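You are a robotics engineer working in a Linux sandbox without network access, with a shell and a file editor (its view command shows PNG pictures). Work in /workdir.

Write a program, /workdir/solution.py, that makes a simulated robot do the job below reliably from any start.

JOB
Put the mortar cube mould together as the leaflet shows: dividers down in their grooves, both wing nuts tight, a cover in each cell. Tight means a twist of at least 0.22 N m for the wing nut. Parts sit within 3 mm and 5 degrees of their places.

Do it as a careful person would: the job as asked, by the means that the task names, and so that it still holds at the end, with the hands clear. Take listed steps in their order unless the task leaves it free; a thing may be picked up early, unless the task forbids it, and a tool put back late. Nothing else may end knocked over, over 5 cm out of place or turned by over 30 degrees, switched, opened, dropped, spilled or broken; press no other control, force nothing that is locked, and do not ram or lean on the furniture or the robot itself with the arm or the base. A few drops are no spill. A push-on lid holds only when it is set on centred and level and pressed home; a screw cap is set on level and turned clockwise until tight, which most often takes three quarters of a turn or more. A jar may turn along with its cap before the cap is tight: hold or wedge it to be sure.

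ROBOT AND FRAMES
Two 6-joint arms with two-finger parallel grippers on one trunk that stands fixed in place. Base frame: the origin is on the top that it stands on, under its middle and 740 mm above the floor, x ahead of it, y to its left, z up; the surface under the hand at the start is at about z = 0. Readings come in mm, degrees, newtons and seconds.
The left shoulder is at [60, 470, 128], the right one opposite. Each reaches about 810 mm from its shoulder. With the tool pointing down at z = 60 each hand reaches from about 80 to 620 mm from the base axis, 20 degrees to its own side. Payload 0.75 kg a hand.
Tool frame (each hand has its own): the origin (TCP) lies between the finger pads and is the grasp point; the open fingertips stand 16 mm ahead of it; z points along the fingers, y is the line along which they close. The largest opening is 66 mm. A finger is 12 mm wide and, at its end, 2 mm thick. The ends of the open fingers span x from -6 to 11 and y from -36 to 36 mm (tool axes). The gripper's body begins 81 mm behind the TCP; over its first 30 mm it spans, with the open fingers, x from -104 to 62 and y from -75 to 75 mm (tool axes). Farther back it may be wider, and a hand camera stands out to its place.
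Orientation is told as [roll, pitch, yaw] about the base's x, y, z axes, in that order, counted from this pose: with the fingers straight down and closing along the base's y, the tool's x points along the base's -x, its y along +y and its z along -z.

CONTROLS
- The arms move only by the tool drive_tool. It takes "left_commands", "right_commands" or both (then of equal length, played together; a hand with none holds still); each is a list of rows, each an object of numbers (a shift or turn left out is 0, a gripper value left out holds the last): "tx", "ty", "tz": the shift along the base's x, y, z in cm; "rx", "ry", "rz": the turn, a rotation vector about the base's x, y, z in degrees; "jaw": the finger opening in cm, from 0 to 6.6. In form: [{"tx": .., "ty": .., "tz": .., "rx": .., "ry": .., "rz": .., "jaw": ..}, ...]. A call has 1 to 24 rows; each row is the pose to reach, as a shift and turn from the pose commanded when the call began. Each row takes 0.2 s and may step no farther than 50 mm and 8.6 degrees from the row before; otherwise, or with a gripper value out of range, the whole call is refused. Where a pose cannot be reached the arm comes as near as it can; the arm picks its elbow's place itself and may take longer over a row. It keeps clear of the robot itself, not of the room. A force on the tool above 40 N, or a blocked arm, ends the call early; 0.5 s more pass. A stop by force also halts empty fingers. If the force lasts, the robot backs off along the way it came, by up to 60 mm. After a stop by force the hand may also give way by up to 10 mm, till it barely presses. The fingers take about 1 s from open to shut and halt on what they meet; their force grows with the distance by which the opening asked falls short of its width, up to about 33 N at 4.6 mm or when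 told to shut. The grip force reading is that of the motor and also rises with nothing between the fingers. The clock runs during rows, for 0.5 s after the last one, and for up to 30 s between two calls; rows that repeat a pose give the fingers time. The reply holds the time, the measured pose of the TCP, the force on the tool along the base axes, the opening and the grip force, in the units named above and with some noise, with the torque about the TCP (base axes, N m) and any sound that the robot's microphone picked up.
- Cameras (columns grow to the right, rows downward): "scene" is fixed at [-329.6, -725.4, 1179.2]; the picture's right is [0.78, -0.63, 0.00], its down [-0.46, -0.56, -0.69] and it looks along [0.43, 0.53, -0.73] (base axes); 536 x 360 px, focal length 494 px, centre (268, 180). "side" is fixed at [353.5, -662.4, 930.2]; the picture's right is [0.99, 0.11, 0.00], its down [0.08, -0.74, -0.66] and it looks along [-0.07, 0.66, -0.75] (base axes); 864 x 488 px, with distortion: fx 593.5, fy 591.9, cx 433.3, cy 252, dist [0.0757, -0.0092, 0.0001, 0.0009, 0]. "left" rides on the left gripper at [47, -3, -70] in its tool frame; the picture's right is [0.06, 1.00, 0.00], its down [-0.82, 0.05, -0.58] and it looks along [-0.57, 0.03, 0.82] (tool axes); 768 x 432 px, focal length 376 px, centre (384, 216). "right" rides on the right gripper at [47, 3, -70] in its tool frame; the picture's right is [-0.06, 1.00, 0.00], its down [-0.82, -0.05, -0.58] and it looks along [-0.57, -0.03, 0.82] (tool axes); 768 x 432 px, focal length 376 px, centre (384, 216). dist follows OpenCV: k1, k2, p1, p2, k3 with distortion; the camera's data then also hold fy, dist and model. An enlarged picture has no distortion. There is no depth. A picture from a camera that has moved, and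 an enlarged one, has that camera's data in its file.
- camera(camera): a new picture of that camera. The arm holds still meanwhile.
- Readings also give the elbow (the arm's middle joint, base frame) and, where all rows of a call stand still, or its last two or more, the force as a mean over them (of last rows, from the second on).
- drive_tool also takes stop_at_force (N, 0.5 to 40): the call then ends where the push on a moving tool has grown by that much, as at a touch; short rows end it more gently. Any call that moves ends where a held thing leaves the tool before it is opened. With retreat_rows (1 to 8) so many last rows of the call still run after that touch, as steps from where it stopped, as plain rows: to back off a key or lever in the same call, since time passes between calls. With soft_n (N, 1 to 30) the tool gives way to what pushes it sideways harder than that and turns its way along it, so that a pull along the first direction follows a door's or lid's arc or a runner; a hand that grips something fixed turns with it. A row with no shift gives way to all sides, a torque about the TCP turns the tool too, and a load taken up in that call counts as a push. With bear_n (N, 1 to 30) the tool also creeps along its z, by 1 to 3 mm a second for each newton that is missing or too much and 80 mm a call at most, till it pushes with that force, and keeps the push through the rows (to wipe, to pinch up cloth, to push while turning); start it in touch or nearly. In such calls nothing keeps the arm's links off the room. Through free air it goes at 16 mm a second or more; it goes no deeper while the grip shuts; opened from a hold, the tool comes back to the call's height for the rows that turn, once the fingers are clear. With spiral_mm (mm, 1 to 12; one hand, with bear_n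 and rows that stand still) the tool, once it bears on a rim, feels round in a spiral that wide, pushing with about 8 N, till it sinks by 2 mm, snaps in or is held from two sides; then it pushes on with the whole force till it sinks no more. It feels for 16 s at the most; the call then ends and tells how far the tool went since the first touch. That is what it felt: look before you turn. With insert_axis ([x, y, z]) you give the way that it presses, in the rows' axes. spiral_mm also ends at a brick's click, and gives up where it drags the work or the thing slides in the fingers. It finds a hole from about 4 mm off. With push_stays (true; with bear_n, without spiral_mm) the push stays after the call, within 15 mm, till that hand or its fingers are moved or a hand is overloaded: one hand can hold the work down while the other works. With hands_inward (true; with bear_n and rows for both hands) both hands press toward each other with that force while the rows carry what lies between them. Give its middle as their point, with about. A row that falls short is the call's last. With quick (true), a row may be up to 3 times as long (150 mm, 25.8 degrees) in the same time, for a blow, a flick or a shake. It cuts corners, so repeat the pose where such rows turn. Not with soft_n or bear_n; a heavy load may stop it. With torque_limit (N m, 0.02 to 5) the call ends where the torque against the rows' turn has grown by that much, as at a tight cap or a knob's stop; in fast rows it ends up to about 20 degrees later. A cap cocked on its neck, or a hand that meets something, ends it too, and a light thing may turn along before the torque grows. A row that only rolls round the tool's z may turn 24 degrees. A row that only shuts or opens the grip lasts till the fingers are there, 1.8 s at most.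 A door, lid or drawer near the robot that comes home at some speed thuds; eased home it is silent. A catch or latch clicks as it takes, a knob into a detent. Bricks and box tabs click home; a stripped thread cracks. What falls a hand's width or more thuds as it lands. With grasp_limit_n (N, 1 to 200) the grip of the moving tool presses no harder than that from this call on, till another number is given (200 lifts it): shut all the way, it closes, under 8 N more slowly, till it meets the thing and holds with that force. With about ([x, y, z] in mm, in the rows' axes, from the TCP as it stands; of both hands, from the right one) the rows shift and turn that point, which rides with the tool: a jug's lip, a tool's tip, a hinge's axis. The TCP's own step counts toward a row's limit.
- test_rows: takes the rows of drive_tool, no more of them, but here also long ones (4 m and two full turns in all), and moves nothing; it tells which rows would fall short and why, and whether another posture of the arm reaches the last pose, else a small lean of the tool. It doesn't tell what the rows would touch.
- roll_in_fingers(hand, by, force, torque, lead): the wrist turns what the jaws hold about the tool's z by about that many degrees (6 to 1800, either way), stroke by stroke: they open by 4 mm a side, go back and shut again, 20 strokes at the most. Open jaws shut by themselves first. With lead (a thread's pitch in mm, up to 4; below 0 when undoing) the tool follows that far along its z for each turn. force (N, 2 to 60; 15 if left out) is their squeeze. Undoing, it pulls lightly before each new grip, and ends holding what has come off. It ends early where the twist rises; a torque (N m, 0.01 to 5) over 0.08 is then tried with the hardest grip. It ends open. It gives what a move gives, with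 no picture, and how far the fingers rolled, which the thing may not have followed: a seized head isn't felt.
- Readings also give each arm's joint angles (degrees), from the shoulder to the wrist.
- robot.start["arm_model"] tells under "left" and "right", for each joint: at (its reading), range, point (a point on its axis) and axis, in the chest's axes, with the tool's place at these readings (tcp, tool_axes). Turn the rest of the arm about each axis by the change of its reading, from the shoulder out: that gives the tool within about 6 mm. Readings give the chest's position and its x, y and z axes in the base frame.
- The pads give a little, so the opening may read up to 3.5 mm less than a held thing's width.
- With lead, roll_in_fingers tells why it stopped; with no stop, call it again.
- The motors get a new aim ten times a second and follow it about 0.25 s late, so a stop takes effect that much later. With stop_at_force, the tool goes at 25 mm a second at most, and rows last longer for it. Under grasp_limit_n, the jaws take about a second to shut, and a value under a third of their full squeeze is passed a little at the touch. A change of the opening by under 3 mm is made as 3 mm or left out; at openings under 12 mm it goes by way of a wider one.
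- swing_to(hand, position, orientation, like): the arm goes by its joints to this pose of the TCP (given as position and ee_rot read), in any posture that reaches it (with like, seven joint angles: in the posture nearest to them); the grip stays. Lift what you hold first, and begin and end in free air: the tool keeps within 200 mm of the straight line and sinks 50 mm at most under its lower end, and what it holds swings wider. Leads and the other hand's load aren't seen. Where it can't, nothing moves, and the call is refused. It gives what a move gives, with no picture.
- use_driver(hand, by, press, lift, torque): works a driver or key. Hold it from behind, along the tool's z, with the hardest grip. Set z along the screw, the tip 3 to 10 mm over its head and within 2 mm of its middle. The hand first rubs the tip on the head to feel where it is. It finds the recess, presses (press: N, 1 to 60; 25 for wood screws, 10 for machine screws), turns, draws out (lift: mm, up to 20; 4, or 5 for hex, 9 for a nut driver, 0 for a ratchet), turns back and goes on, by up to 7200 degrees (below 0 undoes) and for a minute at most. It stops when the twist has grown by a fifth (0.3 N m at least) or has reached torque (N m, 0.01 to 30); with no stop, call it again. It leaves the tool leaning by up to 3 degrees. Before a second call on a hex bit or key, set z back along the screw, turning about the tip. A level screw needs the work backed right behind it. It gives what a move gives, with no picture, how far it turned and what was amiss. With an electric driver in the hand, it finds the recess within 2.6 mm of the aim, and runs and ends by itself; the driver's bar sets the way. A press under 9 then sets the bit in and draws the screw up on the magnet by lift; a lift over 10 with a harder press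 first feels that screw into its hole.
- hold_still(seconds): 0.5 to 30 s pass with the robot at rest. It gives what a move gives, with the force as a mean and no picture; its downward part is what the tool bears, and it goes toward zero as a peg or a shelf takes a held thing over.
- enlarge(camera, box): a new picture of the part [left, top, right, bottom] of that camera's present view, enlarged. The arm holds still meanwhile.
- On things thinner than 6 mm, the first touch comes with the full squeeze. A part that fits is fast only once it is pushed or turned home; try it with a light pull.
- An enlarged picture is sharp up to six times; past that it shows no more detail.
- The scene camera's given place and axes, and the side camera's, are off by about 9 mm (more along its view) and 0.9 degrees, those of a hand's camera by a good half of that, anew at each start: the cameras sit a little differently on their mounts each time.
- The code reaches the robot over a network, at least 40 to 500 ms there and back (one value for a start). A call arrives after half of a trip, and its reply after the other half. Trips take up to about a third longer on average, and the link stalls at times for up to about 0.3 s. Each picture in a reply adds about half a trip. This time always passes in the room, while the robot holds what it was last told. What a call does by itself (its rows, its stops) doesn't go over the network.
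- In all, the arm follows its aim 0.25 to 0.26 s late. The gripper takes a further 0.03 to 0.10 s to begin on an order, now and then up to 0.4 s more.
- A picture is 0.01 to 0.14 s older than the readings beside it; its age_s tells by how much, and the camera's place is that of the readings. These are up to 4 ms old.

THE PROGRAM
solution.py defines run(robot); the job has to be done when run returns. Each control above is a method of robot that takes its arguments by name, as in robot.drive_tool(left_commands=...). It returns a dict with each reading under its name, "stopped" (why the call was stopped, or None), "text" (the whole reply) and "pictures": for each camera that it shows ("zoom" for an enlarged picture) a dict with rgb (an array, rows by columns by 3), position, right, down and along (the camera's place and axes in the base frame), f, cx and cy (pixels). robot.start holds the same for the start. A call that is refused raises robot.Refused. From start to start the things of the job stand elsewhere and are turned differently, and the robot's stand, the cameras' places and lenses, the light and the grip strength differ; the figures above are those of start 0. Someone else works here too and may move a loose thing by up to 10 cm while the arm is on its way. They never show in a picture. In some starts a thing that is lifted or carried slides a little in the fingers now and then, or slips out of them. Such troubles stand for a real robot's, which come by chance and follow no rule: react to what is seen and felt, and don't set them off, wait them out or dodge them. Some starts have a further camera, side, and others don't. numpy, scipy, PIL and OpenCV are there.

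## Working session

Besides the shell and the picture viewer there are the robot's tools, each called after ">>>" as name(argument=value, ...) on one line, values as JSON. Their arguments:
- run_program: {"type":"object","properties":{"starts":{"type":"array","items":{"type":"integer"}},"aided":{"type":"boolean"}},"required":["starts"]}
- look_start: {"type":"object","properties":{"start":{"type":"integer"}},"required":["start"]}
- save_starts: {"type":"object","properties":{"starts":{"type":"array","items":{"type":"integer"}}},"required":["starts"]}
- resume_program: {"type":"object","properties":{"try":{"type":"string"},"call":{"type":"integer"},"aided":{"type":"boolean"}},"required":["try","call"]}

Start 0 reads:
time_s: 0.0
left_position: [331.7, 460.6, 274.0]
left_ee_rot: [0.0, 0.4, -0.1]
left_force: [0.4, 0.1, -0.5]
left_torque: [0.02, -0.03, 0.01]
left_finger_gap: 66.0
left_gripper_force: 0.0
left_joint angles: [2.0, -15.7, 0.0, 97.9, 0.0, 98.2, 1.8]
left_elbow: [36.0, 470.9, 433.0]
right_position: [396.3, -469.9, 204.7]
right_ee_rot: [-0.1, 0.5, 0.3]
right_force: [0.7, -0.2, -0.2]
right_torque: [0.0, 0.04, -0.05]
right_finger_gap: 66.0
right_gripper_force: 0.0
right_joint angles: [0.1, -3.9, 0.0, 99.0, -0.1, 85.4, -0.2]
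right_elbow: [99.2, -470.0, 430.9]
chest position: [-0.0, 0.0, 128.0]
chest axes: [[1.0, 0.0, 0.0], [0.0, 1.0, 0.0], [0.0, 0.0, 1.0]]
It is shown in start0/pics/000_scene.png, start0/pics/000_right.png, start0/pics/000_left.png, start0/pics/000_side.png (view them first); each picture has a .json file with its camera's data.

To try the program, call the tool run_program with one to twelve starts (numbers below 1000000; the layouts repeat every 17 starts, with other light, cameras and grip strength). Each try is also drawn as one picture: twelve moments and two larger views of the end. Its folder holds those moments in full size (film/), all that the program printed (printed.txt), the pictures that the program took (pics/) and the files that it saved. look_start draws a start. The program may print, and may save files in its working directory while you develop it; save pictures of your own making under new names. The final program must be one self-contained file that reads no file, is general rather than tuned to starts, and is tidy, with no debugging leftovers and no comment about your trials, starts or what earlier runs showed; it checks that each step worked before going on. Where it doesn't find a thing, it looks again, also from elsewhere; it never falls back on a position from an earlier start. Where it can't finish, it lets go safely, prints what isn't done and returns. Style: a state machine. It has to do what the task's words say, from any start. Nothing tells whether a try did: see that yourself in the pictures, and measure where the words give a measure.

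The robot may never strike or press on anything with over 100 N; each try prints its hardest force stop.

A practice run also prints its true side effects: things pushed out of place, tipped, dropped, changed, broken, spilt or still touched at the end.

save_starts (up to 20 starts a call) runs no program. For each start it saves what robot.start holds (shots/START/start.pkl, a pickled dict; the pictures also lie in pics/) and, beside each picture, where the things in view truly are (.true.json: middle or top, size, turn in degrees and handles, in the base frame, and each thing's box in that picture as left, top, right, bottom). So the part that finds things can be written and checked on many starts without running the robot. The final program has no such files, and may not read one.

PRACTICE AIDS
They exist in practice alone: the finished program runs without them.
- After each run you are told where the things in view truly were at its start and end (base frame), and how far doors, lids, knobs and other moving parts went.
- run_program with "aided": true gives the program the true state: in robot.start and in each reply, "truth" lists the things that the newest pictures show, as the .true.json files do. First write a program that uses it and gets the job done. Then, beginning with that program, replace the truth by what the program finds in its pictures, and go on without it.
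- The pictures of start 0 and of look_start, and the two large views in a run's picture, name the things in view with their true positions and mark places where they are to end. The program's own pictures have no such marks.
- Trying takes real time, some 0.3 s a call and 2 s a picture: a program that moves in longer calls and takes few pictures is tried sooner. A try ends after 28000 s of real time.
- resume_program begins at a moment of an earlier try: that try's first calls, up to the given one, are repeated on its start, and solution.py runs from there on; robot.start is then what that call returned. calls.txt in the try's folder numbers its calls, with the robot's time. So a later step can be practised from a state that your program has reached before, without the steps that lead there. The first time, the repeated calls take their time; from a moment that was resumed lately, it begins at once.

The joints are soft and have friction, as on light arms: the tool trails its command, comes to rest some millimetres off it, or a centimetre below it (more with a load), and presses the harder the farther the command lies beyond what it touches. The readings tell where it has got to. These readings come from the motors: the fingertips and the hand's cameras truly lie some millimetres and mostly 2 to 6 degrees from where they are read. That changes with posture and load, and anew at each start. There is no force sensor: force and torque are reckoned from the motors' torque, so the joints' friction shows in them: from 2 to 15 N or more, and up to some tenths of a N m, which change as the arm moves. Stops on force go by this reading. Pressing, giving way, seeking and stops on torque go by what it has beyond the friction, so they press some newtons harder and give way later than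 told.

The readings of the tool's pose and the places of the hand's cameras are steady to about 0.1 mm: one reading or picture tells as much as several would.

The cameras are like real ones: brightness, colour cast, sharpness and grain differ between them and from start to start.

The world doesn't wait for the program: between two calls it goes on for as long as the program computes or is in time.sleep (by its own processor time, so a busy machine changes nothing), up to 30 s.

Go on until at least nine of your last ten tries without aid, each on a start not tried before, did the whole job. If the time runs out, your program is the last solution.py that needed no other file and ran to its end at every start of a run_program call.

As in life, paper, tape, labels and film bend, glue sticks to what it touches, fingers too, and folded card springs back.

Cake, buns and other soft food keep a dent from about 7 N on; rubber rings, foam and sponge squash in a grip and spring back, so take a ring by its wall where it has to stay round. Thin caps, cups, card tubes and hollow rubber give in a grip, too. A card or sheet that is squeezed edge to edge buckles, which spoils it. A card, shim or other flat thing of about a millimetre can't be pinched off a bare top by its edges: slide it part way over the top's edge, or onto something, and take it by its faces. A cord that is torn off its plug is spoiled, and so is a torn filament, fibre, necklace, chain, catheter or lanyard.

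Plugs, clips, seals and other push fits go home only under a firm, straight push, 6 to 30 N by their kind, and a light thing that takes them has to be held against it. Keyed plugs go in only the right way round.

```bash
cd /workdir; ls -laR . | head -100; nproc; free -g; python3 -V
```

```text
.:
total 16
drwxr-xr-x  4 agent agent 4096 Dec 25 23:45 .
drwxr-xr-x 22 root  root  4096 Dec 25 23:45 ..
drwxr-xr-x  2 agent agent 4096 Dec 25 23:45 pics
drwxr-xr-x  3 agent agent 4096 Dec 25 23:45 start0

./pics:
total 8
drwxr-xr-x 2 agent agent 4096 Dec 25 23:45 .
drwxr-xr-x 4 agent agent 4096 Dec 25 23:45 ..

./start0:
total 12
drwxr-xr-x 3 agent agent 4096 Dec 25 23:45 .
drwxr-xr-x 4 agent agent 4096 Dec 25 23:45 ..
drwxr-xr-x 2 agent agent 4096 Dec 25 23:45 pics

./start0/pics:
total 1584
drwxr-xr-x 2 agent agent   4096 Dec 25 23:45 .
drwxr-xr-x 3 agent agent   4096 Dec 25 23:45 ..
-rw-r--r-- 1 agent agent    196 Jan  1  1970 000_left.json
-rw-r--r-- 1 agent agent 332789 Jan  1  1970 000_left.png
-rw-r--r-- 1 agent agent    197 Jan  1  1970 000_right.json
-rw-r--r-- 1 agent agent 407558 Jan  1  1970 000_right.png
-rw-r--r-- 1 agent agent    197 Jan  1  1970 000_scene.json
-rw-r--r-- 1 agent agent 324548 Jan  1  1970 000_scene.png
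-rw-r--r-- 1 agent agent    272 Jan  1  1970 000_side.json
-rw-r--r-- 1 agent agent 522819 Jan  1  1970 000_side.png
2
               total        used        free      shared  buff/cache   available
Mem:               3           0           3           0           0           3
Swap:              0           0           0
Python 3.13.15
```

View /workdir/start0/pics/000_scene.png

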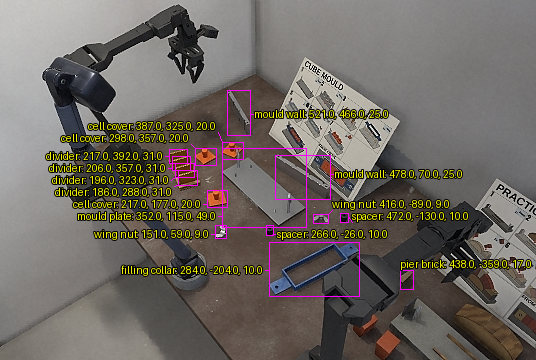

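View /workdir/start0/pics/000_side.png

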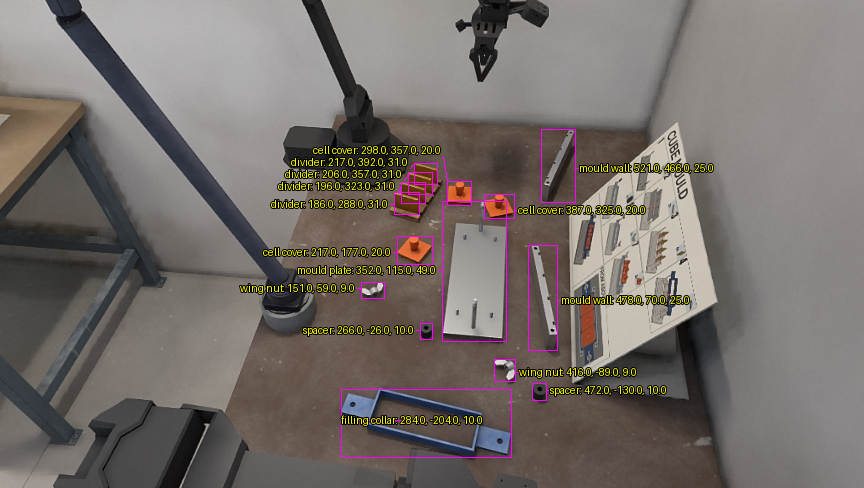

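View /workdir/start0/pics/000_left.png

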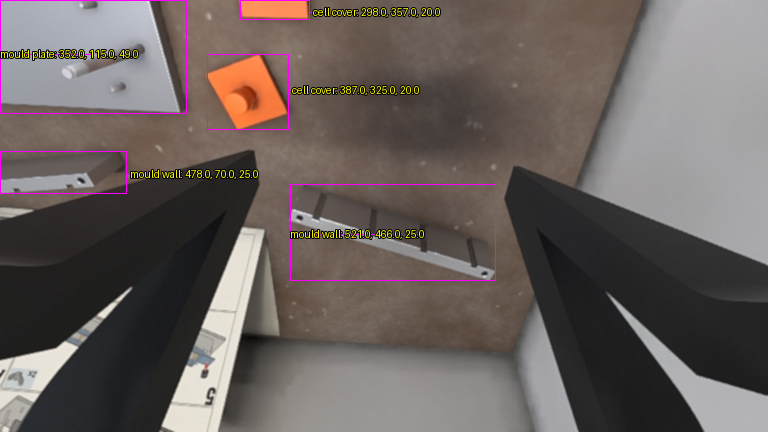

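View /workdir/start0/pics/000_right.png

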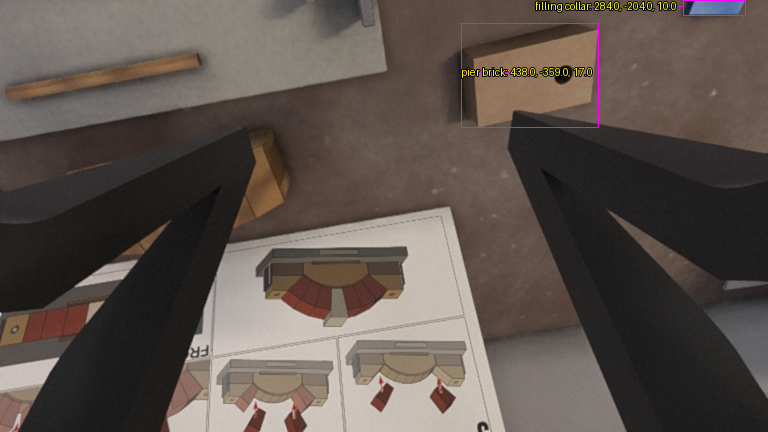

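>>> save_starts(starts=[0,1,2,3,4,5,6,7,8,9,10,11,12,13,14,15,16])

```text
shots/0: start.pkl, pics/000_scene.true.json, pics/000_right.true.json, pics/000_left.true.json, pics/000_side.true.json
shots/1: start.pkl, pics/000_scene.true.json, pics/000_right.true.json, pics/000_left.true.json, pics/000_side.true.json
shots/2: start.pkl, pics/000_scene.true.json, pics/000_right.true.json, pics/000_left.true.json, pics/000_side.true.json
shots/3: start.pkl, pics/000_scene.true.json, pics/000_right.true.json, pics/000_left.true.json, pics/000_side.true.json
shots/4: start.pkl, pics/000_scene.true.json, pics/000_right.true.json, pics/000_left.true.json, pics/000_side.true.json
shots/5: start.pkl, pics/000_scene.true.json, pics/000_right.true.json, pics/000_left.true.json, pics/000_side.true.json
shots/6: start.pkl, pics/000_scene.true.json, pics/000_right.true.json, pics/000_left.true.json, pics/000_side.true.json
shots/7: start.pkl, pics/000_scene.true.json, pics/000_right.true.json, pics/000_left.true.json, pics/000_side.true.json
shots/8: start.pkl, pics/000_scene.true.json, pics/000_right.true.json, pics/000_left.true.json, pics/000_side.true.json
shots/9: start.pkl, pics/000_scene.true.json, pics/000_right.true.json, pics/000_left.true.json, pics/000_side.true.json
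shots/10: start.pkl, pics/000_scene.true.json, pics/000_right.true.json, pics/000_left.true.json, pics/000_side.true.json
shots/11: start.pkl, pics/000_scene.true.json, pics/000_right.true.json, pics/000_left.true.json, pics/000_side.true.json
shots/12: start.pkl, pics/000_scene.true.json, pics/000_right.true.json, pics/000_left.true.json, pics/000_side.true.json
shots/13: start.pkl, pics/000_scene.true.json, pics/000_right.true.json, pics/000_left.true.json, pics/000_side.true.json
shots/14: start.pkl, pics/000_scene.true.json, pics/000_right.true.json, pics/000_left.true.json, pics/000_side.true.json
shots/15: start.pkl, pics/000_scene.true.json, pics/000_right.true.json, pics/000_left.true.json, pics/000_side.true.json
shots/16: start.pkl, pics/000_scene.true.json, pics/000_right.true.json, pics/000_left.true.json, pics/000_side.true.json
```

```bash
cd /workdir; cat start0/pics/*.json; ls -R shots | head -40; pip list 2>/dev/null
```

```text
{"position": [284.1, 459.4, 343.5], "right": [-0.0593, 0.9983, -0.0001], "down": [0.8209, 0.0488, 0.5689], "along": [0.5679, 0.0336, -0.8224], "f": 376.4, "cx": 384.0, "cy": 216.0, "age_s": 0.031}{"position": [350.1, -468.4, 275.1], "right": [0.0538, 0.9985, -0.0038], "down": [0.8221, -0.042, 0.5679], "along": [0.5669, -0.0336, -0.8231], "f": 376.4, "cx": 384.0, "cy": 216.0, "age_s": 0.022}{"position": [-329.6, -725.4, 1179.2], "right": [0.7757, -0.6311, 0.0], "down": [-0.4585, -0.5635, -0.6872], "along": [0.4337, 0.533, -0.7265], "f": 494.5, "cx": 268.0, "cy": 180.0, "age_s": 0.048}{"position": [353.5, -662.4, 930.2], "right": [0.9936, 0.1128, 0.0], "down": [0.0844, -0.7433, -0.6637], "along": [-0.0749, 0.6594, -0.748], "f": 593.5, "cx": 433.3, "cy": 252.0, "fy": 591.9, "dist": [0.0757, -0.0092, 0.0001, 0.0009, 0], "model": "radial",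 "age_s": 0.046}shots:
0
1
10
11
12
13
14
15
16
2
3
4
5
6
7
8
9

shots/0:
pics
start.pkl

shots/0/pics:
000_left.json
000_left.png
000_left.true.json
000_right.json
000_right.png
000_right.true.json
000_scene.json
000_scene.png
000_scene.true.json
000_side.json
000_side.png
000_side.true.json

shots/1:
pics
start.pkl
```

```bash
cd /workdir; cat shots/0/pics/000_scene.true.json; echo; python3 -c "
import pickle
d=pickle.load(open('shots/0/start.pkl','rb'))
for k,v in d.items():
    if k=='pictures':
        for kk,vv in v.items(): print(kk,{a:(b if a!='rgb' else b.shape) for a,b in vv.items()})
    else: print(k,v)
"; python3 -c "import cv2,scipy,numpy,PIL;print(cv2.__version__,scipy.__version__,numpy.__version__,PIL.__version__)"; python3 -c "import matplotlib; print(matplotlib.__version__)"; python3 -c "import torch"; python3 -c "import sklearn"; python3 -c "import mujoco"; which gcc g++ cc
```

```text
{"time_s": 0.0, "things": [{"name": "mould plate", "centre": [352.0, 115.0, 49.0], "size": [290.0, 110.0, 97.0], "yaw": -90.0, "tilt": 0, "foot_top_z": [0.0, 97.0], "box": [222, 148, 306, 227]}, {"name": "mould wall", "centre": [521.0, 466.0, 25.0], "size": [216.0, 14.0, 50.0], "yaw": -107.0, "tilt": 0, "foot_top_z": [0.0, 50.0], "box": [227, 90, 250, 135]}, {"name": "mould wall", "centre": [478.0, 70.0, 25.0], "size": [216.0, 14.0, 50.0], "yaw": 98.0, "tilt": 0, "foot_top_z": [0.0, 50.0], "box": [275, 155, 330, 199]}, {"name": "divider", "centre": [217.0, 392.0, 31.0], "size": [6.0, 57.0, 50.0], "yaw": -107.0, "tilt": 0, "foot_top_z": [6.0, 56.0], "box": [169, 149, 187, 163]}, {"name": "divider", "centre": [206.0, 357.0, 31.0], "size": [6.0, 57.0, 50.0], "yaw": -107.0, "tilt": 0, "foot_top_z": [6.0, 56.0], "box": [172, 156, 190, 170]}, {"name": "divider", "centre": [196.0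, 323.0, 31.0], "size": [6.0, 57.0, 50.0], "yaw": -107.0, "tilt": 0, "foot_top_z": [6.0, 56.0], "box": [175, 163, 194, 177]}, {"name": "divider", "centre": [186.0, 288.0, 31.0], "size": [6.0, 57.0, 50.0], "yaw": -107.0, "tilt": 0, "foot_top_z": [6.0, 56.0], "box": [178, 170, 197, 185]}, {"name": "filling collar", "centre": [284.0, -204.0, 10.0], "size": [282.0, 67.0, 20.0], "yaw": -9.0, "tilt": 0, "foot_top_z": [0.0, 20.0], "box": [269, 242, 359, 296]}, {"name": "spacer", "centre": [266.0, -26.0, 10.0], "size": [22.0, 22.0, 20.0], "yaw": 116.0, "tilt": 0, "foot_top_z": [0.0, 20.0], "box": [266, 225, 273, 235]}, {"name": "spacer", "centre": [472.0, -130.0, 10.0], "size": [22.0, 22.0, 20.0], "yaw": -40.0, "tilt": 0, "foot_top_z": [0.0, 20.0], "box": [340, 213, 348, 222]}, {"name": "cell cover", "centre": [217.0, 177.0, 20.0], "size": [54.0, 54.0, 40.0], "yaw": -115.0, "tilt": 0, "foot_top_z": [0.0, 40.0], "box": [207, 190, 227, 207]}, {"name": "cell cover", "centre": [298.0, 357.0, 20.0], "size": [54.0, 54.0, 40.0], "yaw": 1.0, "tilt": 0, "foot_top_z": [0.0, 40.0], "box": [195, 148, 216, 165]}, {"name": "cell cover", "centre": [387.0, 325.0, 20.0], "size": [54.0, 54.0, 40.0], "yaw": 111.0, "tilt": 0, "foot_top_z": [0.0, 40.0], "box": [222, 142, 243, 159]}, {"name": "wing nut", "centre": [151.0, 59.0, 9.0], "size": [44.0, 18.0, 24.0], "yaw": -149.0, "tilt": 90, "foot_top_z": [0.0, 18.0], "box": [215, 225, 226, 238]}, {"name": "wing nut", "centre": [416.0, -89.0, 9.0], "size": [44.0, 18.0, 24.0], "yaw": -52.0, "tilt": 90, "foot_top_z": [0.0, 18.0], "box": [313, 214, 328, 223]}, {"name": "pier brick", "centre": [438.0, -359.0, 17.0], "size": [78.0, 46.0, 34.0], "yaw": 93.0, "tilt": 0, "foot_top_z": [0.0, 34.0], "box": [400, 270, 413, 289]}]}
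stopped None
text time_s: 0.0
left_position: [331.7, 460.6, 274.0]
left_ee_rot: [0.0, 0.4, -0.1]
left_force: [0.4, 0.1, -0.5]
left_torque: [0.02, -0.03, 0.01]
left_finger_gap: 66.0
left_gripper_force: 0.0
left_joint angles: [2.0, -15.7, 0.0, 97.9, 0.0, 98.2, 1.8]
left_elbow: [36.0, 470.9, 433.0]
right_position: [396.3, -469.9, 204.7]
right_ee_rot: [-0.1, 0.5, 0.3]
right_force: [0.7, -0.2, -0.2]
right_torque: [0.0, 0.04, -0.05]
right_finger_gap: 66.0
right_gripper_force: 0.0
right_joint angles: [0.1, -3.9, 0.0, 99.0, -0.1, 85.4, -0.2]
right_elbow: [99.2, -470.0, 430.9]
chest position: [-0.0, 0.0, 128.0]
chest axes: [[1.0, 0.0, 0.0], [0.0, 1.0, 0.0], [0.0, 0.0, 1.0]]
time_s 0.0
left_position [331.7, 460.6, 274.0]
left_ee_rot [0.0, 0.4, -0.1]
left_force [0.4, 0.1, -0.5]
left_torque [0.02, -0.03, 0.01]
left_finger_gap 66.0
left_gripper_force 0.0
left_joint angles [2.0, -15.7, 0.0, 97.9, 0.0, 98.2, 1.8]
left_elbow [36.0, 470.9, 433.0]
right_position [396.3, -469.9, 204.7]
right_ee_rot [-0.1, 0.5, 0.3]
right_force [0.7, -0.2, -0.2]
right_torque [0.0, 0.04, -0.05]
right_finger_gap 66.0
right_gripper_force 0.0
right_joint angles [0.1, -3.9, 0.0, 99.0, -0.1, 85.4, -0.2]
right_elbow [99.2, -470.0, 430.9]
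chest position [-0.0, 0.0, 128.0]
chest axes [[1.0, 0.0, 0.0], [0.0, 1.0, 0.0], [0.0, 0.0, 1.0]]
scene {'position': array([-329.6, -725.4, 1179.2]), 'right': array([ 0.7757, -0.6311,  0.    ]), 'down': array([-0.4585, -0.5635, -0.6872]), 'along': array([ 0.4337,  0.533 , -0.7265]), 'f': 494.5, 'cx': 268.0, 'cy': 180.0, 'age_s': 0.048, 'rgb': (360, 536, 3)}
right {'position': array([ 350.1, -468.4,  275.1]), 'right': array([ 0.0538,  0.9985, -0.0038]), 'down': array([ 0.8221, -0.042 ,  0.5679]), 'along': array([ 0.5669, -0.0336, -0.8231]), 'f': 376.4, 'cx': 384.0, 'cy': 216.0, 'age_s': 0.022, 'rgb': (432, 768, 3)}
left {'position': array([284.1, 459.4, 343.5]), 'right': array([-5.930e-02,  9.983e-01, -1.000e-04]), 'down': array([0.8209, 0.0488, 0.5689]), 'along': array([ 0.5679,  0.0336, -0.8224]), 'f': 376.4, 'cx': 384.0, 'cy': 216.0, 'age_s': 0.031, 'rgb': (432, 768, 3)}
side {'position': array([ 353.5, -662.4,  930.2]), 'right': array([0.9936, 0.1128, 0.    ]), 'down': array([ 0.0844, -0.7433, -0.6637]), 'along': array([-0.0749,  0.6594, -0.748 ]), 'f': 593.5, 'cx': 433.3, 'cy': 252.0, 'fy': 591.9, 'dist': array([ 0.0757, -0.0092,  0.0001,  0.0009,  0.    ]), 'model': 'radial', 'age_s': 0.046, 'rgb': (488, 864, 3)}
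arm_model {'left': {'at': [1.97, -15.73, 0.0, 97.94, 0.0, 98.24, 1.84], 'range': [[-175.0, 175.0], [-104.0, 70.0], [0.0, 0.0], [2.0, 178.0], [-175.0, 175.0], [-105.0, 126.0], [-175.0, 175.0]], 'point': [[60.0, 470.0, -48.0], [60.0, 470.0, 0.0], [60.0, 470.0, 0.0], [36.0, 470.8, 304.9], [234.0, 464.0, 332.1], [333.0, 460.6, 345.6], [332.2, 460.6, 240.9]], 'axis': [[0.0, 0.0, -1.0], [0.0344, 0.9994, 0.0], [0.0, 0.0, 0.0], [0.0344, 0.9994, 0.0], [-0.9902, 0.034, -0.1356], [0.0344, 0.9994, 0.0], [0.0077, -0.0003, 1.0]], 'slides': [False, False, False, False, False, False, False], 'tcp': [331.6, 460.7, 145.9], 'tool_axes': [[-1.0, 0.0014, 0.0069], [0.0014, 1.0, 0.0003], [-0.0069, 0.0003, -1.0]]}, 'right': {'at': [0.1, -3.87, 0.0, 99.0, -0.12, 85.39, -0.24], 'range': [[-175.0, 175.0], [-104.0, 70.0], [0.0, 0.0], [2.0, 178.0], [-175.0, 175.0], [-105.0, 126.0], [-175.0, 175.0]], 'point': [[60.0, -470.0, -48.0], [60.0, -470.0, 0.0], [60.0, -470.0, 0.0], [99.2, -469.9, 303.4], [298.4, -469.6, 285.5], [398.0, -469.4, 276.6], [397.0, -469.6, 171.8]], 'axis': [[0.0, 0.0, 1.0], [-0.0017, 1.0, 0.0], [0.0, 0.0, 0.0], [-0.0017, 1.0, 0.0], [0.996, 0.0017, -0.0893], [-0.0019, 1.0, -0.0021], [-0.0091, -0.0021, -1.0]], 'slides': [False, False, False, False, False, False, False], 'tcp': [396.2, -469.8, 76.8], 'tool_axes': [[-1.0, -0.0052, 0.0083], [-0.0052, 1.0, -0.0021], [-0.0083, -0.0021, -1.0]]}}
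4.12.0 1.16.1 2.3.5 12.3.0Traceback (most recent call last):
  File "<string>", line 1, in <module>
    import matplotlib; print(matplotlib.__version__)
    ^^^^^^^^^^^^^^^^^
ModuleNotFoundError: No module named 'matplotlib'
Traceback (most recent call last):
  File "<string>", line 1, in <module>
    import torch
ModuleNotFoundError: No module named 'torch'
Traceback (most recent call last):
  File "<string>", line 1, in <module>
    import sklearn
ModuleNotFoundError: No module named 'sklearn'
which: no gcc in (/usr/local/sbin:/usr/local/bin:/usr/sbin:/usr/bin:/sbin:/bin)
which: no g++ in (/usr/local/sbin:/usr/local/bin:/usr/sbin:/usr/bin:/sbin:/bin)
which: no cc in (/usr/local/sbin:/usr/local/bin:/usr/sbin:/usr/bin:/sbin:/bin)
```

```bash
cd /workdir; mkdir -p tools view; cat > tools/common.py <<'EOF'
import pickle, json, glob, os, numpy as np, cv2
def start(i): return pickle.load(open(f'/workdir/shots/{i}/start.pkl','rb'))
def truth(i):
    T=[]
    for f in sorted(glob.glob(f'/workdir/shots/{i}/pics/*.true.json')):
        for t in json.load(open(f))['things']:
            if not any(t['name']==u['name'] and t['centre']==u['centre'] for u in T): T.append(t)
    return T
def save(name,rgb): cv2.imwrite('/workdir/view/'+name, cv2.cvtColor(np.ascontiguousarray(rgb),cv2.COLOR_RGB2BGR))
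def sheet(ims,cols):
    h=max(i.shape[0] for i in ims); w=max(i.shape[1] for i in ims)
    rows=(len(ims)+cols-1)//cols
    S=np.zeros((rows*h,cols*w,3),np.uint8)
    for k,i in enumerate(ims): S[k//cols*h:k//cols*h+i.shape[0],k%cols*w:k%cols*w+i.shape[1]]=i
    return S
EOF
cd tools; python3 -c "
from common import *
ims=[]
for i in range(17):
    s=start(i); print('=== ',i, list(s['pictures']), s['left_position'], s['right_position'], s['pictures']['scene']['position'], s['pictures']['scene']['f'], s['pictures']['scene']['rgb'].shape, s['chest position'])
    for t in sorted(truth(i),key=lambda t:t['name']): print('  ',t['name'],t['centre'],t['size'],t['yaw'],t['tilt'])
    im=s['pictures']['scene']['rgb'].copy(); cv2.putText(im,str(i),(5,25),0,1,(255,255,0),2); ims.append(im)
save('sc1.png',sheet(ims[:9],3)); save('sc2.png',sheet(ims[9:],3))
"
```

```text
===  0 ['scene', 'right', 'left', 'side'] [331.7, 460.6, 274.0] [396.3, -469.9, 204.7] [-329.6 -725.4 1179.2] 494.5 (360, 536, 3) [-0.0, 0.0, 128.0]
   cell cover [217.0, 177.0, 20.0] [54.0, 54.0, 40.0] -115.0 0
   cell cover [298.0, 357.0, 20.0] [54.0, 54.0, 40.0] 1.0 0
   cell cover [387.0, 325.0, 20.0] [54.0, 54.0, 40.0] 111.0 0
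   divider [217.0, 392.0, 31.0] [6.0, 57.0, 50.0] -107.0 0
   divider [206.0, 357.0, 31.0] [6.0, 57.0, 50.0] -107.0 0
   divider [196.0, 323.0, 31.0] [6.0, 57.0, 50.0] -107.0 0
   divider [186.0, 288.0, 31.0] [6.0, 57.0, 50.0] -107.0 0
   filling collar [284.0, -204.0, 10.0] [282.0, 67.0, 20.0] -9.0 0
   mould plate [352.0, 115.0, 49.0] [290.0, 110.0, 97.0] -90.0 0
   mould wall [521.0, 466.0, 25.0] [216.0, 14.0, 50.0] -107.0 0
   mould wall [478.0, 70.0, 25.0] [216.0, 14.0, 50.0] 98.0 0
   pier brick [438.0, -359.0, 17.0] [78.0, 46.0, 34.0] 93.0 0
   spacer [266.0, -26.0, 10.0] [22.0, 22.0, 20.0] 116.0 0
   spacer [472.0, -130.0, 10.0] [22.0, 22.0, 20.0] -40.0 0
   wing nut [151.0, 59.0, 9.0] [44.0, 18.0, 24.0] -149.0 90
   wing nut [416.0, -89.0, 9.0] [44.0, 18.0, 24.0] -52.0 90
===  1 ['scene', 'right', 'left', 'side'] [253.5, 368.5, 314.8] [395.7, -470.1, 204.2] [-142.5 -990.8  901.1] 494.5 (360, 536, 3) [-0.1, 0.2, 127.9]
   cell cover [359.0, 523.0, 20.0] [54.0, 54.0, 40.0] 94.0 0
   cell cover [209.0, 281.0, 20.0] [54.0, 54.0, 40.0] 94.0 0
   cell cover [467.0, 533.0, 20.0] [54.0, 54.0, 40.0] 17.0 0
   divider [370.0, 424.0, 31.0] [6.0, 57.0, 50.0] -101.0 0
   divider [363.0, 389.0, 31.0] [6.0, 57.0, 50.0] -101.0 0
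   divider [356.0, 354.0, 31.0] [6.0, 57.0, 50.0] -101.0 0
   divider [349.0, 318.0, 31.0] [6.0, 57.0, 50.0] -101.0 0
   filling collar [392.0, -194.0, 10.0] [282.0, 67.0, 20.0] 3.0 0
   mould plate [369.0, 120.0, 49.0] [290.0, 110.0, 97.0] -86.0 0
   mould wall [531.0, 373.0, 25.0] [216.0, 14.0, 50.0] 4.0 0
   mould wall [511.0, -5.0, 25.0] [216.0, 14.0, 50.0] 92.0 0
   pier brick [438.0, -359.0, 17.0] [78.0, 46.0, 34.0] 93.0 0
   spacer [376.0, -92.0, 10.0] [22.0, 22.0, 20.0] 32.0 0
   spacer [268.0, -266.0, 10.0] [22.0, 22.0, 20.0] -82.0 0
   wing nut [254.0, -29.0, 9.0] [44.0, 18.0, 24.0] 92.0 90
   wing nut [252.0, 167.0, 9.0] [44.0, 18.0, 24.0] 74.0 90
===  2 ['scene', 'right', 'left', 'side'] [311.6, 351.8, 272.9] [396.3, -469.8, 204.8] [-162.3 -408.5 1003.4] 494.5 (360, 536, 3) [-0.1, 0.1, 128.1]
   cell cover [403.0, 310.0, 20.0] [54.0, 54.0, 40.0] 8.0 0
   cell cover [269.0, 485.0, 20.0] [54.0, 54.0, 40.0] -111.0 0
   cell cover [448.0, 521.0, 20.0] [54.0, 54.0, 40.0] -17.0 0
   divider [231.0, 402.0, 31.0] [6.0, 57.0, 50.0] -71.0 0
   divider [243.0, 368.0, 31.0] [6.0, 57.0, 50.0] -71.0 0
   divider [255.0, 334.0, 31.0] [6.0, 57.0, 50.0] -71.0 0
   divider [267.0, 300.0, 31.0] [6.0, 57.0, 50.0] -71.0 0
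   filling collar [391.0, -209.0, 10.0] [282.0, 67.0, 20.0] 169.0 0
   mould plate [345.0, 42.0, 49.0] [290.0, 110.0, 97.0] 88.0 0
   mould wall [493.0, 240.0, 25.0] [216.0, 14.0, 50.0] -100.0 0
   mould wall [475.0, -25.0, 25.0] [216.0, 14.0, 50.0] 87.0 0
   pier brick [438.0, -359.0, 17.0] [78.0, 46.0, 34.0] 93.0 0
   spacer [230.0, 215.0, 10.0] [22.0, 22.0, 20.0] 120.0 0
   spacer [186.0, -112.0, 10.0] [22.0, 22.0, 20.0] -54.0 0
   wing nut [242.0, -32.0, 9.0] [44.0, 18.0, 24.0] -150.0 90
   wing nut [189.0, 114.0, 9.0] [44.0, 18.0, 24.0] 159.0 90
===  3 ['scene', 'right', 'left', 'side'] [271.9, 318.6, 371.4] [395.5, -470.0, 204.7] [  46.9 -527.1  925.4] 419.2 (360, 536, 3) [0.1, -0.1, 128.0]
   cell cover [113.0, 163.0, 20.0] [54.0, 54.0, 40.0] 116.0 0
   cell cover [430.0, 436.0, 20.0] [54.0, 54.0, 40.0] -6.0 0
   cell cover [574.0, 367.0, 20.0] [54.0, 54.0, 40.0] 48.0 0
   divider [291.0, 356.0, 31.0] [6.0, 57.0, 50.0] -79.0 0
   divider [298.0, 321.0, 31.0] [6.0, 57.0, 50.0] -79.0 0
   divider [305.0, 286.0, 31.0] [6.0, 57.0, 50.0] -79.0 0
   divider [311.0, 250.0, 31.0] [6.0, 57.0, 50.0] -79.0 0
   filling collar [239.0, -283.0, 10.0] [282.0, 67.0, 20.0] 12.0 0
   mould plate [321.0, 56.0, 49.0] [290.0, 110.0, 97.0] -87.0 0
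   mould wall [447.0, 219.0, 25.0] [216.0, 14.0, 50.0] 100.0 0
   mould wall [465.0, -202.0, 25.0] [216.0, 14.0, 50.0] 105.0 0
   pier brick [438.0, -409.0, 17.0] [78.0, 46.0, 34.0] 93.0 0
   spacer [116.0, -14.0, 10.0] [22.0, 22.0, 20.0] -102.0 0
   spacer [448.0, 9.0, 10.0] [22.0, 22.0, 20.0] 2.0 0
   wing nut [466.0, 61.0, 9.0] [44.0, 18.0, 24.0] 47.0 90
   wing nut [451.0, -51.0, 9.0] [44.0, 18.0, 24.0] -85.0 90
===  4 ['scene', 'right', 'left', 'side'] [345.1, 439.7, 324.6] [396.0, -469.9, 204.4] [ -47.9 -634.1  871. ] 450.4 (360, 536, 3) [0.1, 0.1, 128.0]
   cell cover [589.0, 396.0, 20.0] [54.0, 54.0, 40.0] 163.0 0
   cell cover [85.0, 191.0, 20.0] [54.0, 54.0, 40.0] 125.0 0
   cell cover [464.0, 473.0, 20.0] [54.0, 54.0, 40.0] -90.0 0
   divider [285.0, 439.0, 31.0] [6.0, 57.0, 50.0] -107.0 0
   divider [274.0, 404.0, 31.0] [6.0, 57.0, 50.0] -107.0 0
   divider [264.0, 370.0, 31.0] [6.0, 57.0, 50.0] -107.0 0
   divider [253.0, 336.0, 31.0] [6.0, 57.0, 50.0] -107.0 0
   filling collar [407.0, -195.0, 10.0] [282.0, 67.0, 20.0] 9.0 0
   mould plate [352.0, 124.0, 49.0] [290.0, 110.0, 97.0] -94.0 0
   mould wall [457.0, 232.0, 25.0] [216.0, 14.0, 50.0] 96.0 0
   mould wall [477.0, -16.0, 25.0] [216.0, 14.0, 50.0] 78.0 0
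   pier brick [438.0, -359.0, 17.0] [78.0, 46.0, 34.0] 93.0 0
   spacer [225.0, 178.0, 10.0] [22.0, 22.0, 20.0] 157.0 0
   spacer [132.0, -141.0, 10.0] [22.0, 22.0, 20.0] 23.0 0
   wing nut [336.0, -78.0, 9.0] [44.0, 18.0, 24.0] -112.0 90
   wing nut [205.0, -16.0, 9.0] [44.0, 18.0, 24.0] 116.0 90
===  5 ['scene', 'right', 'left', 'side'] [335.3, 399.0, 295.6] [396.0, -470.3, 204.8] [ -95.3 -557.4  882.2] 458.0 (360, 536, 3) [-0.1, -0.1, 128.0]
   cell cover [365.0, 359.0, 20.0] [54.0, 54.0, 40.0] 50.0 0
   cell cover [333.0, 531.0, 20.0] [54.0, 54.0, 40.0] 25.0 0
   cell cover [492.0, 368.0, 20.0] [54.0, 54.0, 40.0] 143.0 0
   divider [269.0, 404.0, 31.0] [6.0, 57.0, 50.0] -94.0 0
   divider [266.0, 368.0, 31.0] [6.0, 57.0, 50.0] -94.0 0
   divider [264.0, 332.0, 31.0] [6.0, 57.0, 50.0] -94.0 0
   divider [261.0, 297.0, 31.0] [6.0, 57.0, 50.0] -94.0 0
   filling collar [377.0, -190.0, 10.0] [282.0, 67.0, 20.0] 0.0 0
   mould plate [350.0, 113.0, 49.0] [290.0, 110.0, 97.0] -88.0 0
   mould wall [476.0, 132.0, 25.0] [216.0, 14.0, 50.0] 74.0 0
   mould wall [189.0, 149.0, 25.0] [216.0, 14.0, 50.0] 98.0 0
   pier brick [438.0, -359.0, 17.0] [78.0, 46.0, 34.0] 93.0 0
   spacer [65.0, 225.0, 10.0] [22.0, 22.0, 20.0] 165.0 0
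   spacer [256.0, -289.0, 10.0] [22.0, 22.0, 20.0] -63.0 0
   wing nut [111.0, 33.0, 9.0] [44.0, 18.0, 24.0] -1.0 90
   wing nut [180.0, -32.0, 9.0] [44.0, 18.0, 24.0] -66.0 90
===  6 ['scene', 'right', 'left', 'side'] [323.5, 483.0, 344.8] [395.9, -469.6, 204.6] [-138.1 -438.7  924.3] 438.2 (360, 536, 3) [0.0, 0.0, 128.0]
   cell cover [314.0, 528.0, 20.0] [54.0, 54.0, 40.0] 18.0 0
   cell cover [524.0, 395.0, 20.0] [54.0, 54.0, 40.0] 111.0 0
   cell cover [110.0, 251.0, 20.0] [54.0, 54.0, 40.0] 159.0 0
   divider [307.0, 457.0, 31.0] [6.0, 57.0, 50.0] -89.0 0
   divider [308.0, 421.0, 31.0] [6.0, 57.0, 50.0] -89.0 0
   divider [309.0, 385.0, 31.0] [6.0, 57.0, 50.0] -89.0 0
   divider [309.0, 349.0, 31.0] [6.0, 57.0, 50.0] -89.0 0
   filling collar [366.0, -220.0, 10.0] [282.0, 67.0, 20.0] -165.0 0
   mould plate [333.0, 138.0, 49.0] [290.0, 110.0, 97.0] -82.0 0
   mould wall [435.0, 120.0, 25.0] [216.0, 14.0, 50.0] -93.0 0
   mould wall [499.0, 3.0, 25.0] [216.0, 14.0, 50.0] 100.0 0
   pier brick [438.0, -359.0, 17.0] [78.0, 46.0, 34.0] 93.0 0
   spacer [127.0, 29.0, 10.0] [22.0, 22.0, 20.0] -107.0 0
   spacer [400.0, -81.0, 10.0] [22.0, 22.0, 20.0] -84.0 0
   wing nut [212.0, 80.0, 9.0] [44.0, 18.0, 24.0] -55.0 90
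   wing nut [272.0, -60.0, 9.0] [44.0, 18.0, 24.0] 21.0 90
===  7 ['scene', 'right', 'left', 'side'] [352.8, 430.4, 319.3] [395.7, -470.3, 204.8] [ -93.8 -502.8  932.5] 415.1 (360, 536, 3) [-0.1, 0.0, 128.0]
   cell cover [451.0, 507.0, 20.0] [54.0, 54.0, 40.0] 124.0 0
   cell cover [420.0, 329.0, 20.0] [54.0, 54.0, 40.0] 88.0 0
   cell cover [220.0, 224.0, 20.0] [54.0, 54.0, 40.0] 136.0 0
   divider [297.0, 420.0, 31.0] [6.0, 57.0, 50.0] -68.0 0
   divider [310.0, 387.0, 31.0] [6.0, 57.0, 50.0] -68.0 0
   divider [324.0, 354.0, 31.0] [6.0, 57.0, 50.0] -68.0 0
   divider [337.0, 320.0, 31.0] [6.0, 57.0, 50.0] -68.0 0
   filling collar [341.0, -190.0, 10.0] [282.0, 67.0, 20.0] 4.0 0
   mould plate [349.0, 77.0, 49.0] [290.0, 110.0, 97.0] -91.0 0
   mould wall [482.0, 240.0, 25.0] [216.0, 14.0, 50.0] -84.0 0
   mould wall [436.0, 21.0, 25.0] [216.0, 14.0, 50.0] 92.0 0
   pier brick [438.0, -359.0, 17.0] [78.0, 46.0, 34.0] 93.0 0
   spacer [258.0, 12.0, 10.0] [22.0, 22.0, 20.0] -58.0 0
   spacer [279.0, -287.0, 10.0] [22.0, 22.0, 20.0] 119.0 0
   wing nut [478.0, -38.0, 9.0] [44.0, 18.0, 24.0] -87.0 90
   wing nut [194.0, 35.0, 9.0] [44.0, 18.0, 24.0] -4.0 90
===  8 ['scene', 'right', 'left', 'side'] [287.5, 304.2, 318.0] [395.5, -470.0, 204.2] [  38.  -555.5  924.4] 375.1 (360, 536, 3) [0.0, -0.1, 128.1]
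   arch slab [362.0, -575.0, 45.0] [344.0, 110.0, 89.0] -90.0 0
   cell cover [366.0, 541.0, 20.0] [54.0, 54.0, 40.0] -115.0 0
   cell cover [632.0, 453.0, 20.0] [54.0, 54.0, 40.0] -25.0 0
   cell cover [356.0, 433.0, 20.0] [54.0, 54.0, 40.0] 50.0 0
   divider [244.0, 481.0, 31.0] [6.0, 57.0, 50.0] -109.0 0
   divider [232.0, 446.0, 31.0] [6.0, 57.0, 50.0] -109.0 0
   divider [221.0, 412.0, 31.0] [6.0, 57.0, 50.0] -109.0 0
   divider [209.0, 378.0, 31.0] [6.0, 57.0, 50.0] -109.0 0
   filling collar [179.0, -147.0, 10.0] [282.0, 67.0, 20.0] -154.0 0
   mould plate [263.0, 241.0, 49.0] [290.0, 110.0, 97.0] -170.0 0
   mould wall [502.0, 276.0, 25.0] [216.0, 14.0, 50.0] -84.0 0
   mould wall [404.0, 39.0, 25.0] [216.0, 14.0, 50.0] 177.0 0
   spacer [178.0, 111.0, 10.0] [22.0, 22.0, 20.0] 111.0 0
   spacer [508.0, -91.0, 10.0] [22.0, 22.0, 20.0] -169.0 0
   wing nut [142.0, 17.0, 9.0] [44.0, 18.0, 24.0] 149.0 90
   wing nut [366.0, -76.0, 9.0] [44.0, 18.0, 24.0] 139.0 90
===  9 ['scene', 'right', 'left', 'side'] [315.2, 482.0, 297.5] [395.9, -469.6, 204.5] [-185.4 -482.2  929.2] 490.2 (360, 536, 3) [-0.1, -0.3, 128.0]
   cell cover [148.0, 191.0, 20.0] [54.0, 54.0, 40.0] -121.0 0
   cell cover [62.0, 270.0, 20.0] [54.0, 54.0, 40.0] 79.0 0
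   cell cover [315.0, 265.0, 20.0] [54.0, 54.0, 40.0] -35.0 0
   divider [284.0, 482.0, 31.0] [6.0, 57.0, 50.0] -88.0 0
   divider [285.0, 446.0, 31.0] [6.0, 57.0, 50.0] -88.0 0
   divider [287.0, 410.0, 31.0] [6.0, 57.0, 50.0] -88.0 0
   divider [288.0, 374.0, 31.0] [6.0, 57.0, 50.0] -88.0 0
   filling collar [335.0, -202.0, 10.0] [282.0, 67.0, 20.0] 0.0 0
   mould plate [358.0, 43.0, 49.0] [290.0, 110.0, 97.0] -91.0 0
   mould wall [390.0, 430.0, 25.0] [216.0, 14.0, 50.0] -107.0 0
   mould wall [476.0, -33.0, 25.0] [216.0, 14.0, 50.0] 72.0 0
   pier brick [438.0, -359.0, 17.0] [78.0, 46.0, 34.0] 93.0 0
   spacer [257.0, 35.0, 10.0] [22.0, 22.0, 20.0] -97.0 0
   spacer [156.0, -131.0, 10.0] [22.0, 22.0, 20.0] 86.0 0
   wing nut [234.0, -89.0, 9.0] [44.0, 18.0, 24.0] -16.0 90
   wing nut [423.0, -280.0, 9.0] [44.0, 18.0, 24.0] -31.0 90
===  10 ['scene', 'right', 'left', 'side'] [346.4, 387.1, 326.4] [396.1, -469.5, 205.0] [-366.1 -924.5  906.7] 494.5 (360, 536, 3) [0.1, -0.1, 128.0]
   cell cover [408.0, 485.0, 20.0] [54.0, 54.0, 40.0] 113.0 0
   cell cover [283.0, 468.0, 20.0] [54.0, 54.0, 40.0] 78.0 0
   cell cover [508.0, 465.0, 20.0] [54.0, 54.0, 40.0] 144.0 0
   divider [310.0, 391.0, 31.0] [6.0, 57.0, 50.0] -101.0 0
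   divider [303.0, 356.0, 31.0] [6.0, 57.0, 50.0] -101.0 0
   divider [296.0, 320.0, 31.0] [6.0, 57.0, 50.0] -101.0 0
   divider [289.0, 285.0, 31.0] [6.0, 57.0, 50.0] -101.0 0
   filling collar [230.0, 10.0, 10.0] [282.0, 67.0, 20.0] -167.0 0
   mould plate [212.0, 165.0, 49.0] [290.0, 110.0, 97.0] 173.0 0
   mould wall [449.0, 276.0, 25.0] [216.0, 14.0, 50.0] -82.0 0
   mould wall [480.0, -36.0, 25.0] [216.0, 14.0, 50.0] 71.0 0
   pier brick [438.0, -359.0, 17.0] [78.0, 46.0, 34.0] 93.0 0
   spacer [411.0, 126.0, 10.0] [22.0, 22.0, 20.0] 7.0 0
   spacer [362.0, -243.0, 10.0] [22.0, 22.0, 20.0] 44.0 0
   wing nut [217.0, -146.0, 9.0] [44.0, 18.0, 24.0] 84.0 90
   wing nut [298.0, -265.0, 9.0] [44.0, 18.0, 24.0] 147.0 90
===  11 ['scene', 'right', 'left', 'side'] [343.4, 388.0, 249.0] [396.1, -470.0, 205.1] [ -53.6 -544.6 1006.6] 434.6 (360, 536, 3) [-0.0, -0.0, 128.1]
   cell cover [598.0, 472.0, 20.0] [54.0, 54.0, 40.0] 84.0 0
   cell cover [402.0, 325.0, 20.0] [54.0, 54.0, 40.0] 156.0 0
   cell cover [200.0, 271.0, 20.0] [54.0, 54.0, 40.0] -36.0 0
   divider [271.0, 463.0, 31.0] [6.0, 57.0, 50.0] -117.0 0
   divider [255.0, 431.0, 31.0] [6.0, 57.0, 50.0] -117.0 0
   divider [238.0, 399.0, 31.0] [6.0, 57.0, 50.0] -117.0 0
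   divider [222.0, 367.0, 31.0] [6.0, 57.0, 50.0] -117.0 0
   filling collar [365.0, -198.0, 10.0] [282.0, 67.0, 20.0] 4.0 0
   mould plate [324.0, 127.0, 49.0] [290.0, 110.0, 97.0] -91.0 0
   mould wall [496.0, 126.0, 25.0] [216.0, 14.0, 50.0] -87.0 0
   mould wall [319.0, -285.0, 25.0] [216.0, 14.0, 50.0] 4.0 0
   pier brick [438.0, -359.0, 17.0] [78.0, 46.0, 34.0] 93.0 0
   spacer [421.0, 183.0, 10.0] [22.0, 22.0, 20.0] -98.0 0
   spacer [149.0, -2.0, 10.0] [22.0, 22.0, 20.0] -8.0 0
   wing nut [176.0, 144.0, 9.0] [44.0, 18.0, 24.0] -39.0 90
   wing nut [208.0, -24.0, 9.0] [44.0, 18.0, 24.0] 55.0 90
===  12 ['scene', 'right', 'left', 'side'] [366.4, 415.5, 306.6] [395.7, -469.5, 204.6] [-199.3 -539.3  878.8] 414.9 (360, 536, 3) [-0.0, 0.0, 127.9]
   cell cover [320.0, 489.0, 20.0] [54.0, 54.0, 40.0] 99.0 0
   cell cover [328.0, 300.0, 20.0] [54.0, 54.0, 40.0] 23.0 0
   cell cover [460.0, 295.0, 20.0] [54.0, 54.0, 40.0] 119.0 0
   divider [130.0, 305.0, 31.0] [6.0, 57.0, 50.0] -85.0 0
   divider [133.0, 269.0, 31.0] [6.0, 57.0, 50.0] -85.0 0
   divider [137.0, 233.0, 31.0] [6.0, 57.0, 50.0] -85.0 0
   divider [140.0, 198.0, 31.0] [6.0, 57.0, 50.0] -85.0 0
   filling collar [543.0, -294.0, 10.0] [282.0, 67.0, 20.0] 2.0 0
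   mould plate [352.0, 65.0, 49.0] [290.0, 110.0, 97.0] -90.0 0
   mould wall [229.0, 156.0, 25.0] [216.0, 14.0, 50.0] 96.0 0
   mould wall [446.0, -80.0, 25.0] [216.0, 14.0, 50.0] 96.0 0
   pier brick [438.0, -409.0, 17.0] [78.0, 46.0, 34.0] 93.0 0
   spacer [298.0, -124.0, 10.0] [22.0, 22.0, 20.0] 38.0 0
   spacer [162.0, -90.0, 10.0] [22.0, 22.0, 20.0] 140.0 0
   wing nut [468.0, 145.0, 9.0] [44.0, 18.0, 24.0] -36.0 90
   wing nut [505.0, -206.0, 9.0] [44.0, 18.0, 24.0] 103.0 90
===  13 ['scene', 'right', 'left', 'side'] [291.9, 391.7, 305.0] [395.9, -469.4, 205.1] [ -347.2 -1088.5  1317. ] 494.5 (360, 536, 3) [-0.2, 0.0, 128.2]
   cell cover [144.0, 164.0, 20.0] [54.0, 54.0, 40.0] -96.0 0
   cell cover [228.0, 206.0, 20.0] [54.0, 54.0, 40.0] -50.0 0
   cell cover [210.0, 291.0, 20.0] [54.0, 54.0, 40.0] -102.0 0
   divider [396.0, 372.0, 31.0] [6.0, 57.0, 50.0] -124.0 0
   divider [375.0, 342.0, 31.0] [6.0, 57.0, 50.0] -124.0 0
   divider [355.0, 313.0, 31.0] [6.0, 57.0, 50.0] -124.0 0
   divider [335.0, 283.0, 31.0] [6.0, 57.0, 50.0] -124.0 0
   filling collar [296.0, -276.0, 10.0] [282.0, 67.0, 20.0] 15.0 0
   mould plate [360.0, 67.0, 49.0] [290.0, 110.0, 97.0] -93.0 0
   mould wall [474.0, 210.0, 25.0] [216.0, 14.0, 50.0] -91.0 0
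   mould wall [494.0, -75.0, 25.0] [216.0, 14.0, 50.0] 84.0 0
   pier brick [438.0, -409.0, 17.0] [78.0, 46.0, 34.0] 93.0 0
   spacer [138.0, 89.0, 10.0] [22.0, 22.0, 20.0] 56.0 0
   spacer [256.0, -29.0, 10.0] [22.0, 22.0, 20.0] -142.0 0
   wing nut [371.0, -155.0, 9.0] [44.0, 18.0, 24.0] 114.0 90
   wing nut [221.0, 119.0, 9.0] [44.0, 18.0, 24.0] -104.0 90
===  14 ['scene', 'right', 'left', 'side'] [321.4, 349.6, 250.0] [395.5, -469.7, 204.3] [-103.3 -549.3  923.7] 480.6 (360, 536, 3) [-0.1, -0.1, 128.0]
   cell cover [243.0, 447.0, 20.0] [54.0, 54.0, 40.0] -150.0 0
   cell cover [416.0, 573.0, 20.0] [54.0, 54.0, 40.0] -38.0 0
   cell cover [419.0, 414.0, 20.0] [54.0, 54.0, 40.0] -128.0 0
   divider [344.0, 286.0, 31.0] [6.0, 57.0, 50.0] -112.0 0
   divider [331.0, 252.0, 31.0] [6.0, 57.0, 50.0] -112.0 0
   divider [317.0, 219.0, 31.0] [6.0, 57.0, 50.0] -112.0 0
   divider [304.0, 186.0, 31.0] [6.0, 57.0, 50.0] -112.0 0
   filling collar [289.0, -236.0, 10.0] [282.0, 67.0, 20.0] 11.0 0
   mould plate [213.0, 44.0, 49.0] [290.0, 110.0, 97.0] 1.0 0
   mould wall [447.0, 239.0, 25.0] [216.0, 14.0, 50.0] -95.0 0
   mould wall [468.0, -4.0, 25.0] [216.0, 14.0, 50.0] -90.0 0
   pier brick [438.0, -359.0, 17.0] [78.0, 46.0, 34.0] 93.0 0
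   spacer [144.0, 202.0, 10.0] [22.0, 22.0, 20.0] 150.0 0
   spacer [397.0, -35.0, 10.0] [22.0, 22.0, 20.0] 90.0 0
   wing nut [225.0, -53.0, 9.0] [44.0, 18.0, 24.0] -2.0 90
   wing nut [493.0, 221.0, 9.0] [44.0, 18.0, 24.0] -94.0 90
===  15 ['scene', 'right', 'left', 'side'] [274.8, 316.0, 317.5] [396.0, -470.4, 204.3] [ -55.2 -476.8  938.2] 476.6 (360, 536, 3) [-0.2, 0.2, 128.0]
   cell cover [276.0, 460.0, 20.0] [54.0, 54.0, 40.0] 66.0 0
   cell cover [221.0, 364.0, 20.0] [54.0, 54.0, 40.0] -179.0 0
   cell cover [408.0, 498.0, 20.0] [54.0, 54.0, 40.0] 98.0 0
   divider [324.0, 372.0, 31.0] [6.0, 57.0, 50.0] -61.0 0
   divider [342.0, 341.0, 31.0] [6.0, 57.0, 50.0] -61.0 0
   divider [360.0, 309.0, 31.0] [6.0, 57.0, 50.0] -61.0 0
   divider [377.0, 278.0, 31.0] [6.0, 57.0, 50.0] -61.0 0
   filling collar [353.0, -240.0, 10.0] [282.0, 67.0, 20.0] 5.0 0
   mould plate [359.0, 66.0, 49.0] [290.0, 110.0, 97.0] -88.0 0
   mould wall [486.0, 204.0, 25.0] [216.0, 14.0, 50.0] -80.0 0
   mould wall [453.0, -59.0, 25.0] [216.0, 14.0, 50.0] 91.0 0
   pier brick [438.0, -409.0, 17.0] [78.0, 46.0, 34.0] 93.0 0
   spacer [226.0, -30.0, 10.0] [22.0, 22.0, 20.0] 153.0 0
   spacer [502.0, -125.0, 10.0] [22.0, 22.0, 20.0] -53.0 0
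   wing nut [131.0, -122.0, 9.0] [44.0, 18.0, 24.0] -145.0 90
   wing nut [196.0, -117.0, 9.0] [44.0, 18.0, 24.0] -138.0 90
===  16 ['scene', 'right', 'left', 'side'] [321.0, 446.6, 326.2] [396.3, -470.2, 204.4] [-117.7 -755.5 1247.5] 494.5 (360, 536, 3) [0.0, 0.0, 127.9]
   cell cover [380.0, 342.0, 20.0] [54.0, 54.0, 40.0] 60.0 0
   cell cover [615.0, 441.0, 20.0] [54.0, 54.0, 40.0] -13.0 0
   cell cover [406.0, 456.0, 20.0] [54.0, 54.0, 40.0] -121.0 0
   divider [283.0, 419.0, 31.0] [6.0, 57.0, 50.0] -94.0 0
   divider [280.0, 383.0, 31.0] [6.0, 57.0, 50.0] -94.0 0
   divider [278.0, 347.0, 31.0] [6.0, 57.0, 50.0] -94.0 0
   divider [276.0, 311.0, 31.0] [6.0, 57.0, 50.0] -94.0 0
   filling collar [447.0, -240.0, 10.0] [282.0, 67.0, 20.0] 11.0 0
   mould plate [308.0, 121.0, 49.0] [290.0, 110.0, 97.0] -95.0 0
   mould wall [133.0, 233.0, 25.0] [216.0, 14.0, 50.0] -112.0 0
   mould wall [488.0, -25.0, 25.0] [216.0, 14.0, 50.0] 102.0 0
   pier brick [438.0, -359.0, 17.0] [78.0, 46.0, 34.0] 93.0 0
   spacer [499.0, 162.0, 10.0] [22.0, 22.0, 20.0] 18.0 0
   spacer [170.0, -77.0, 10.0] [22.0, 22.0, 20.0] -47.0 0
   wing nut [412.0, -41.0, 9.0] [44.0, 18.0, 24.0] -109.0 90
   wing nut [170.0, 29.0, 9.0] [44.0, 18.0, 24.0] 43.0 90
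```

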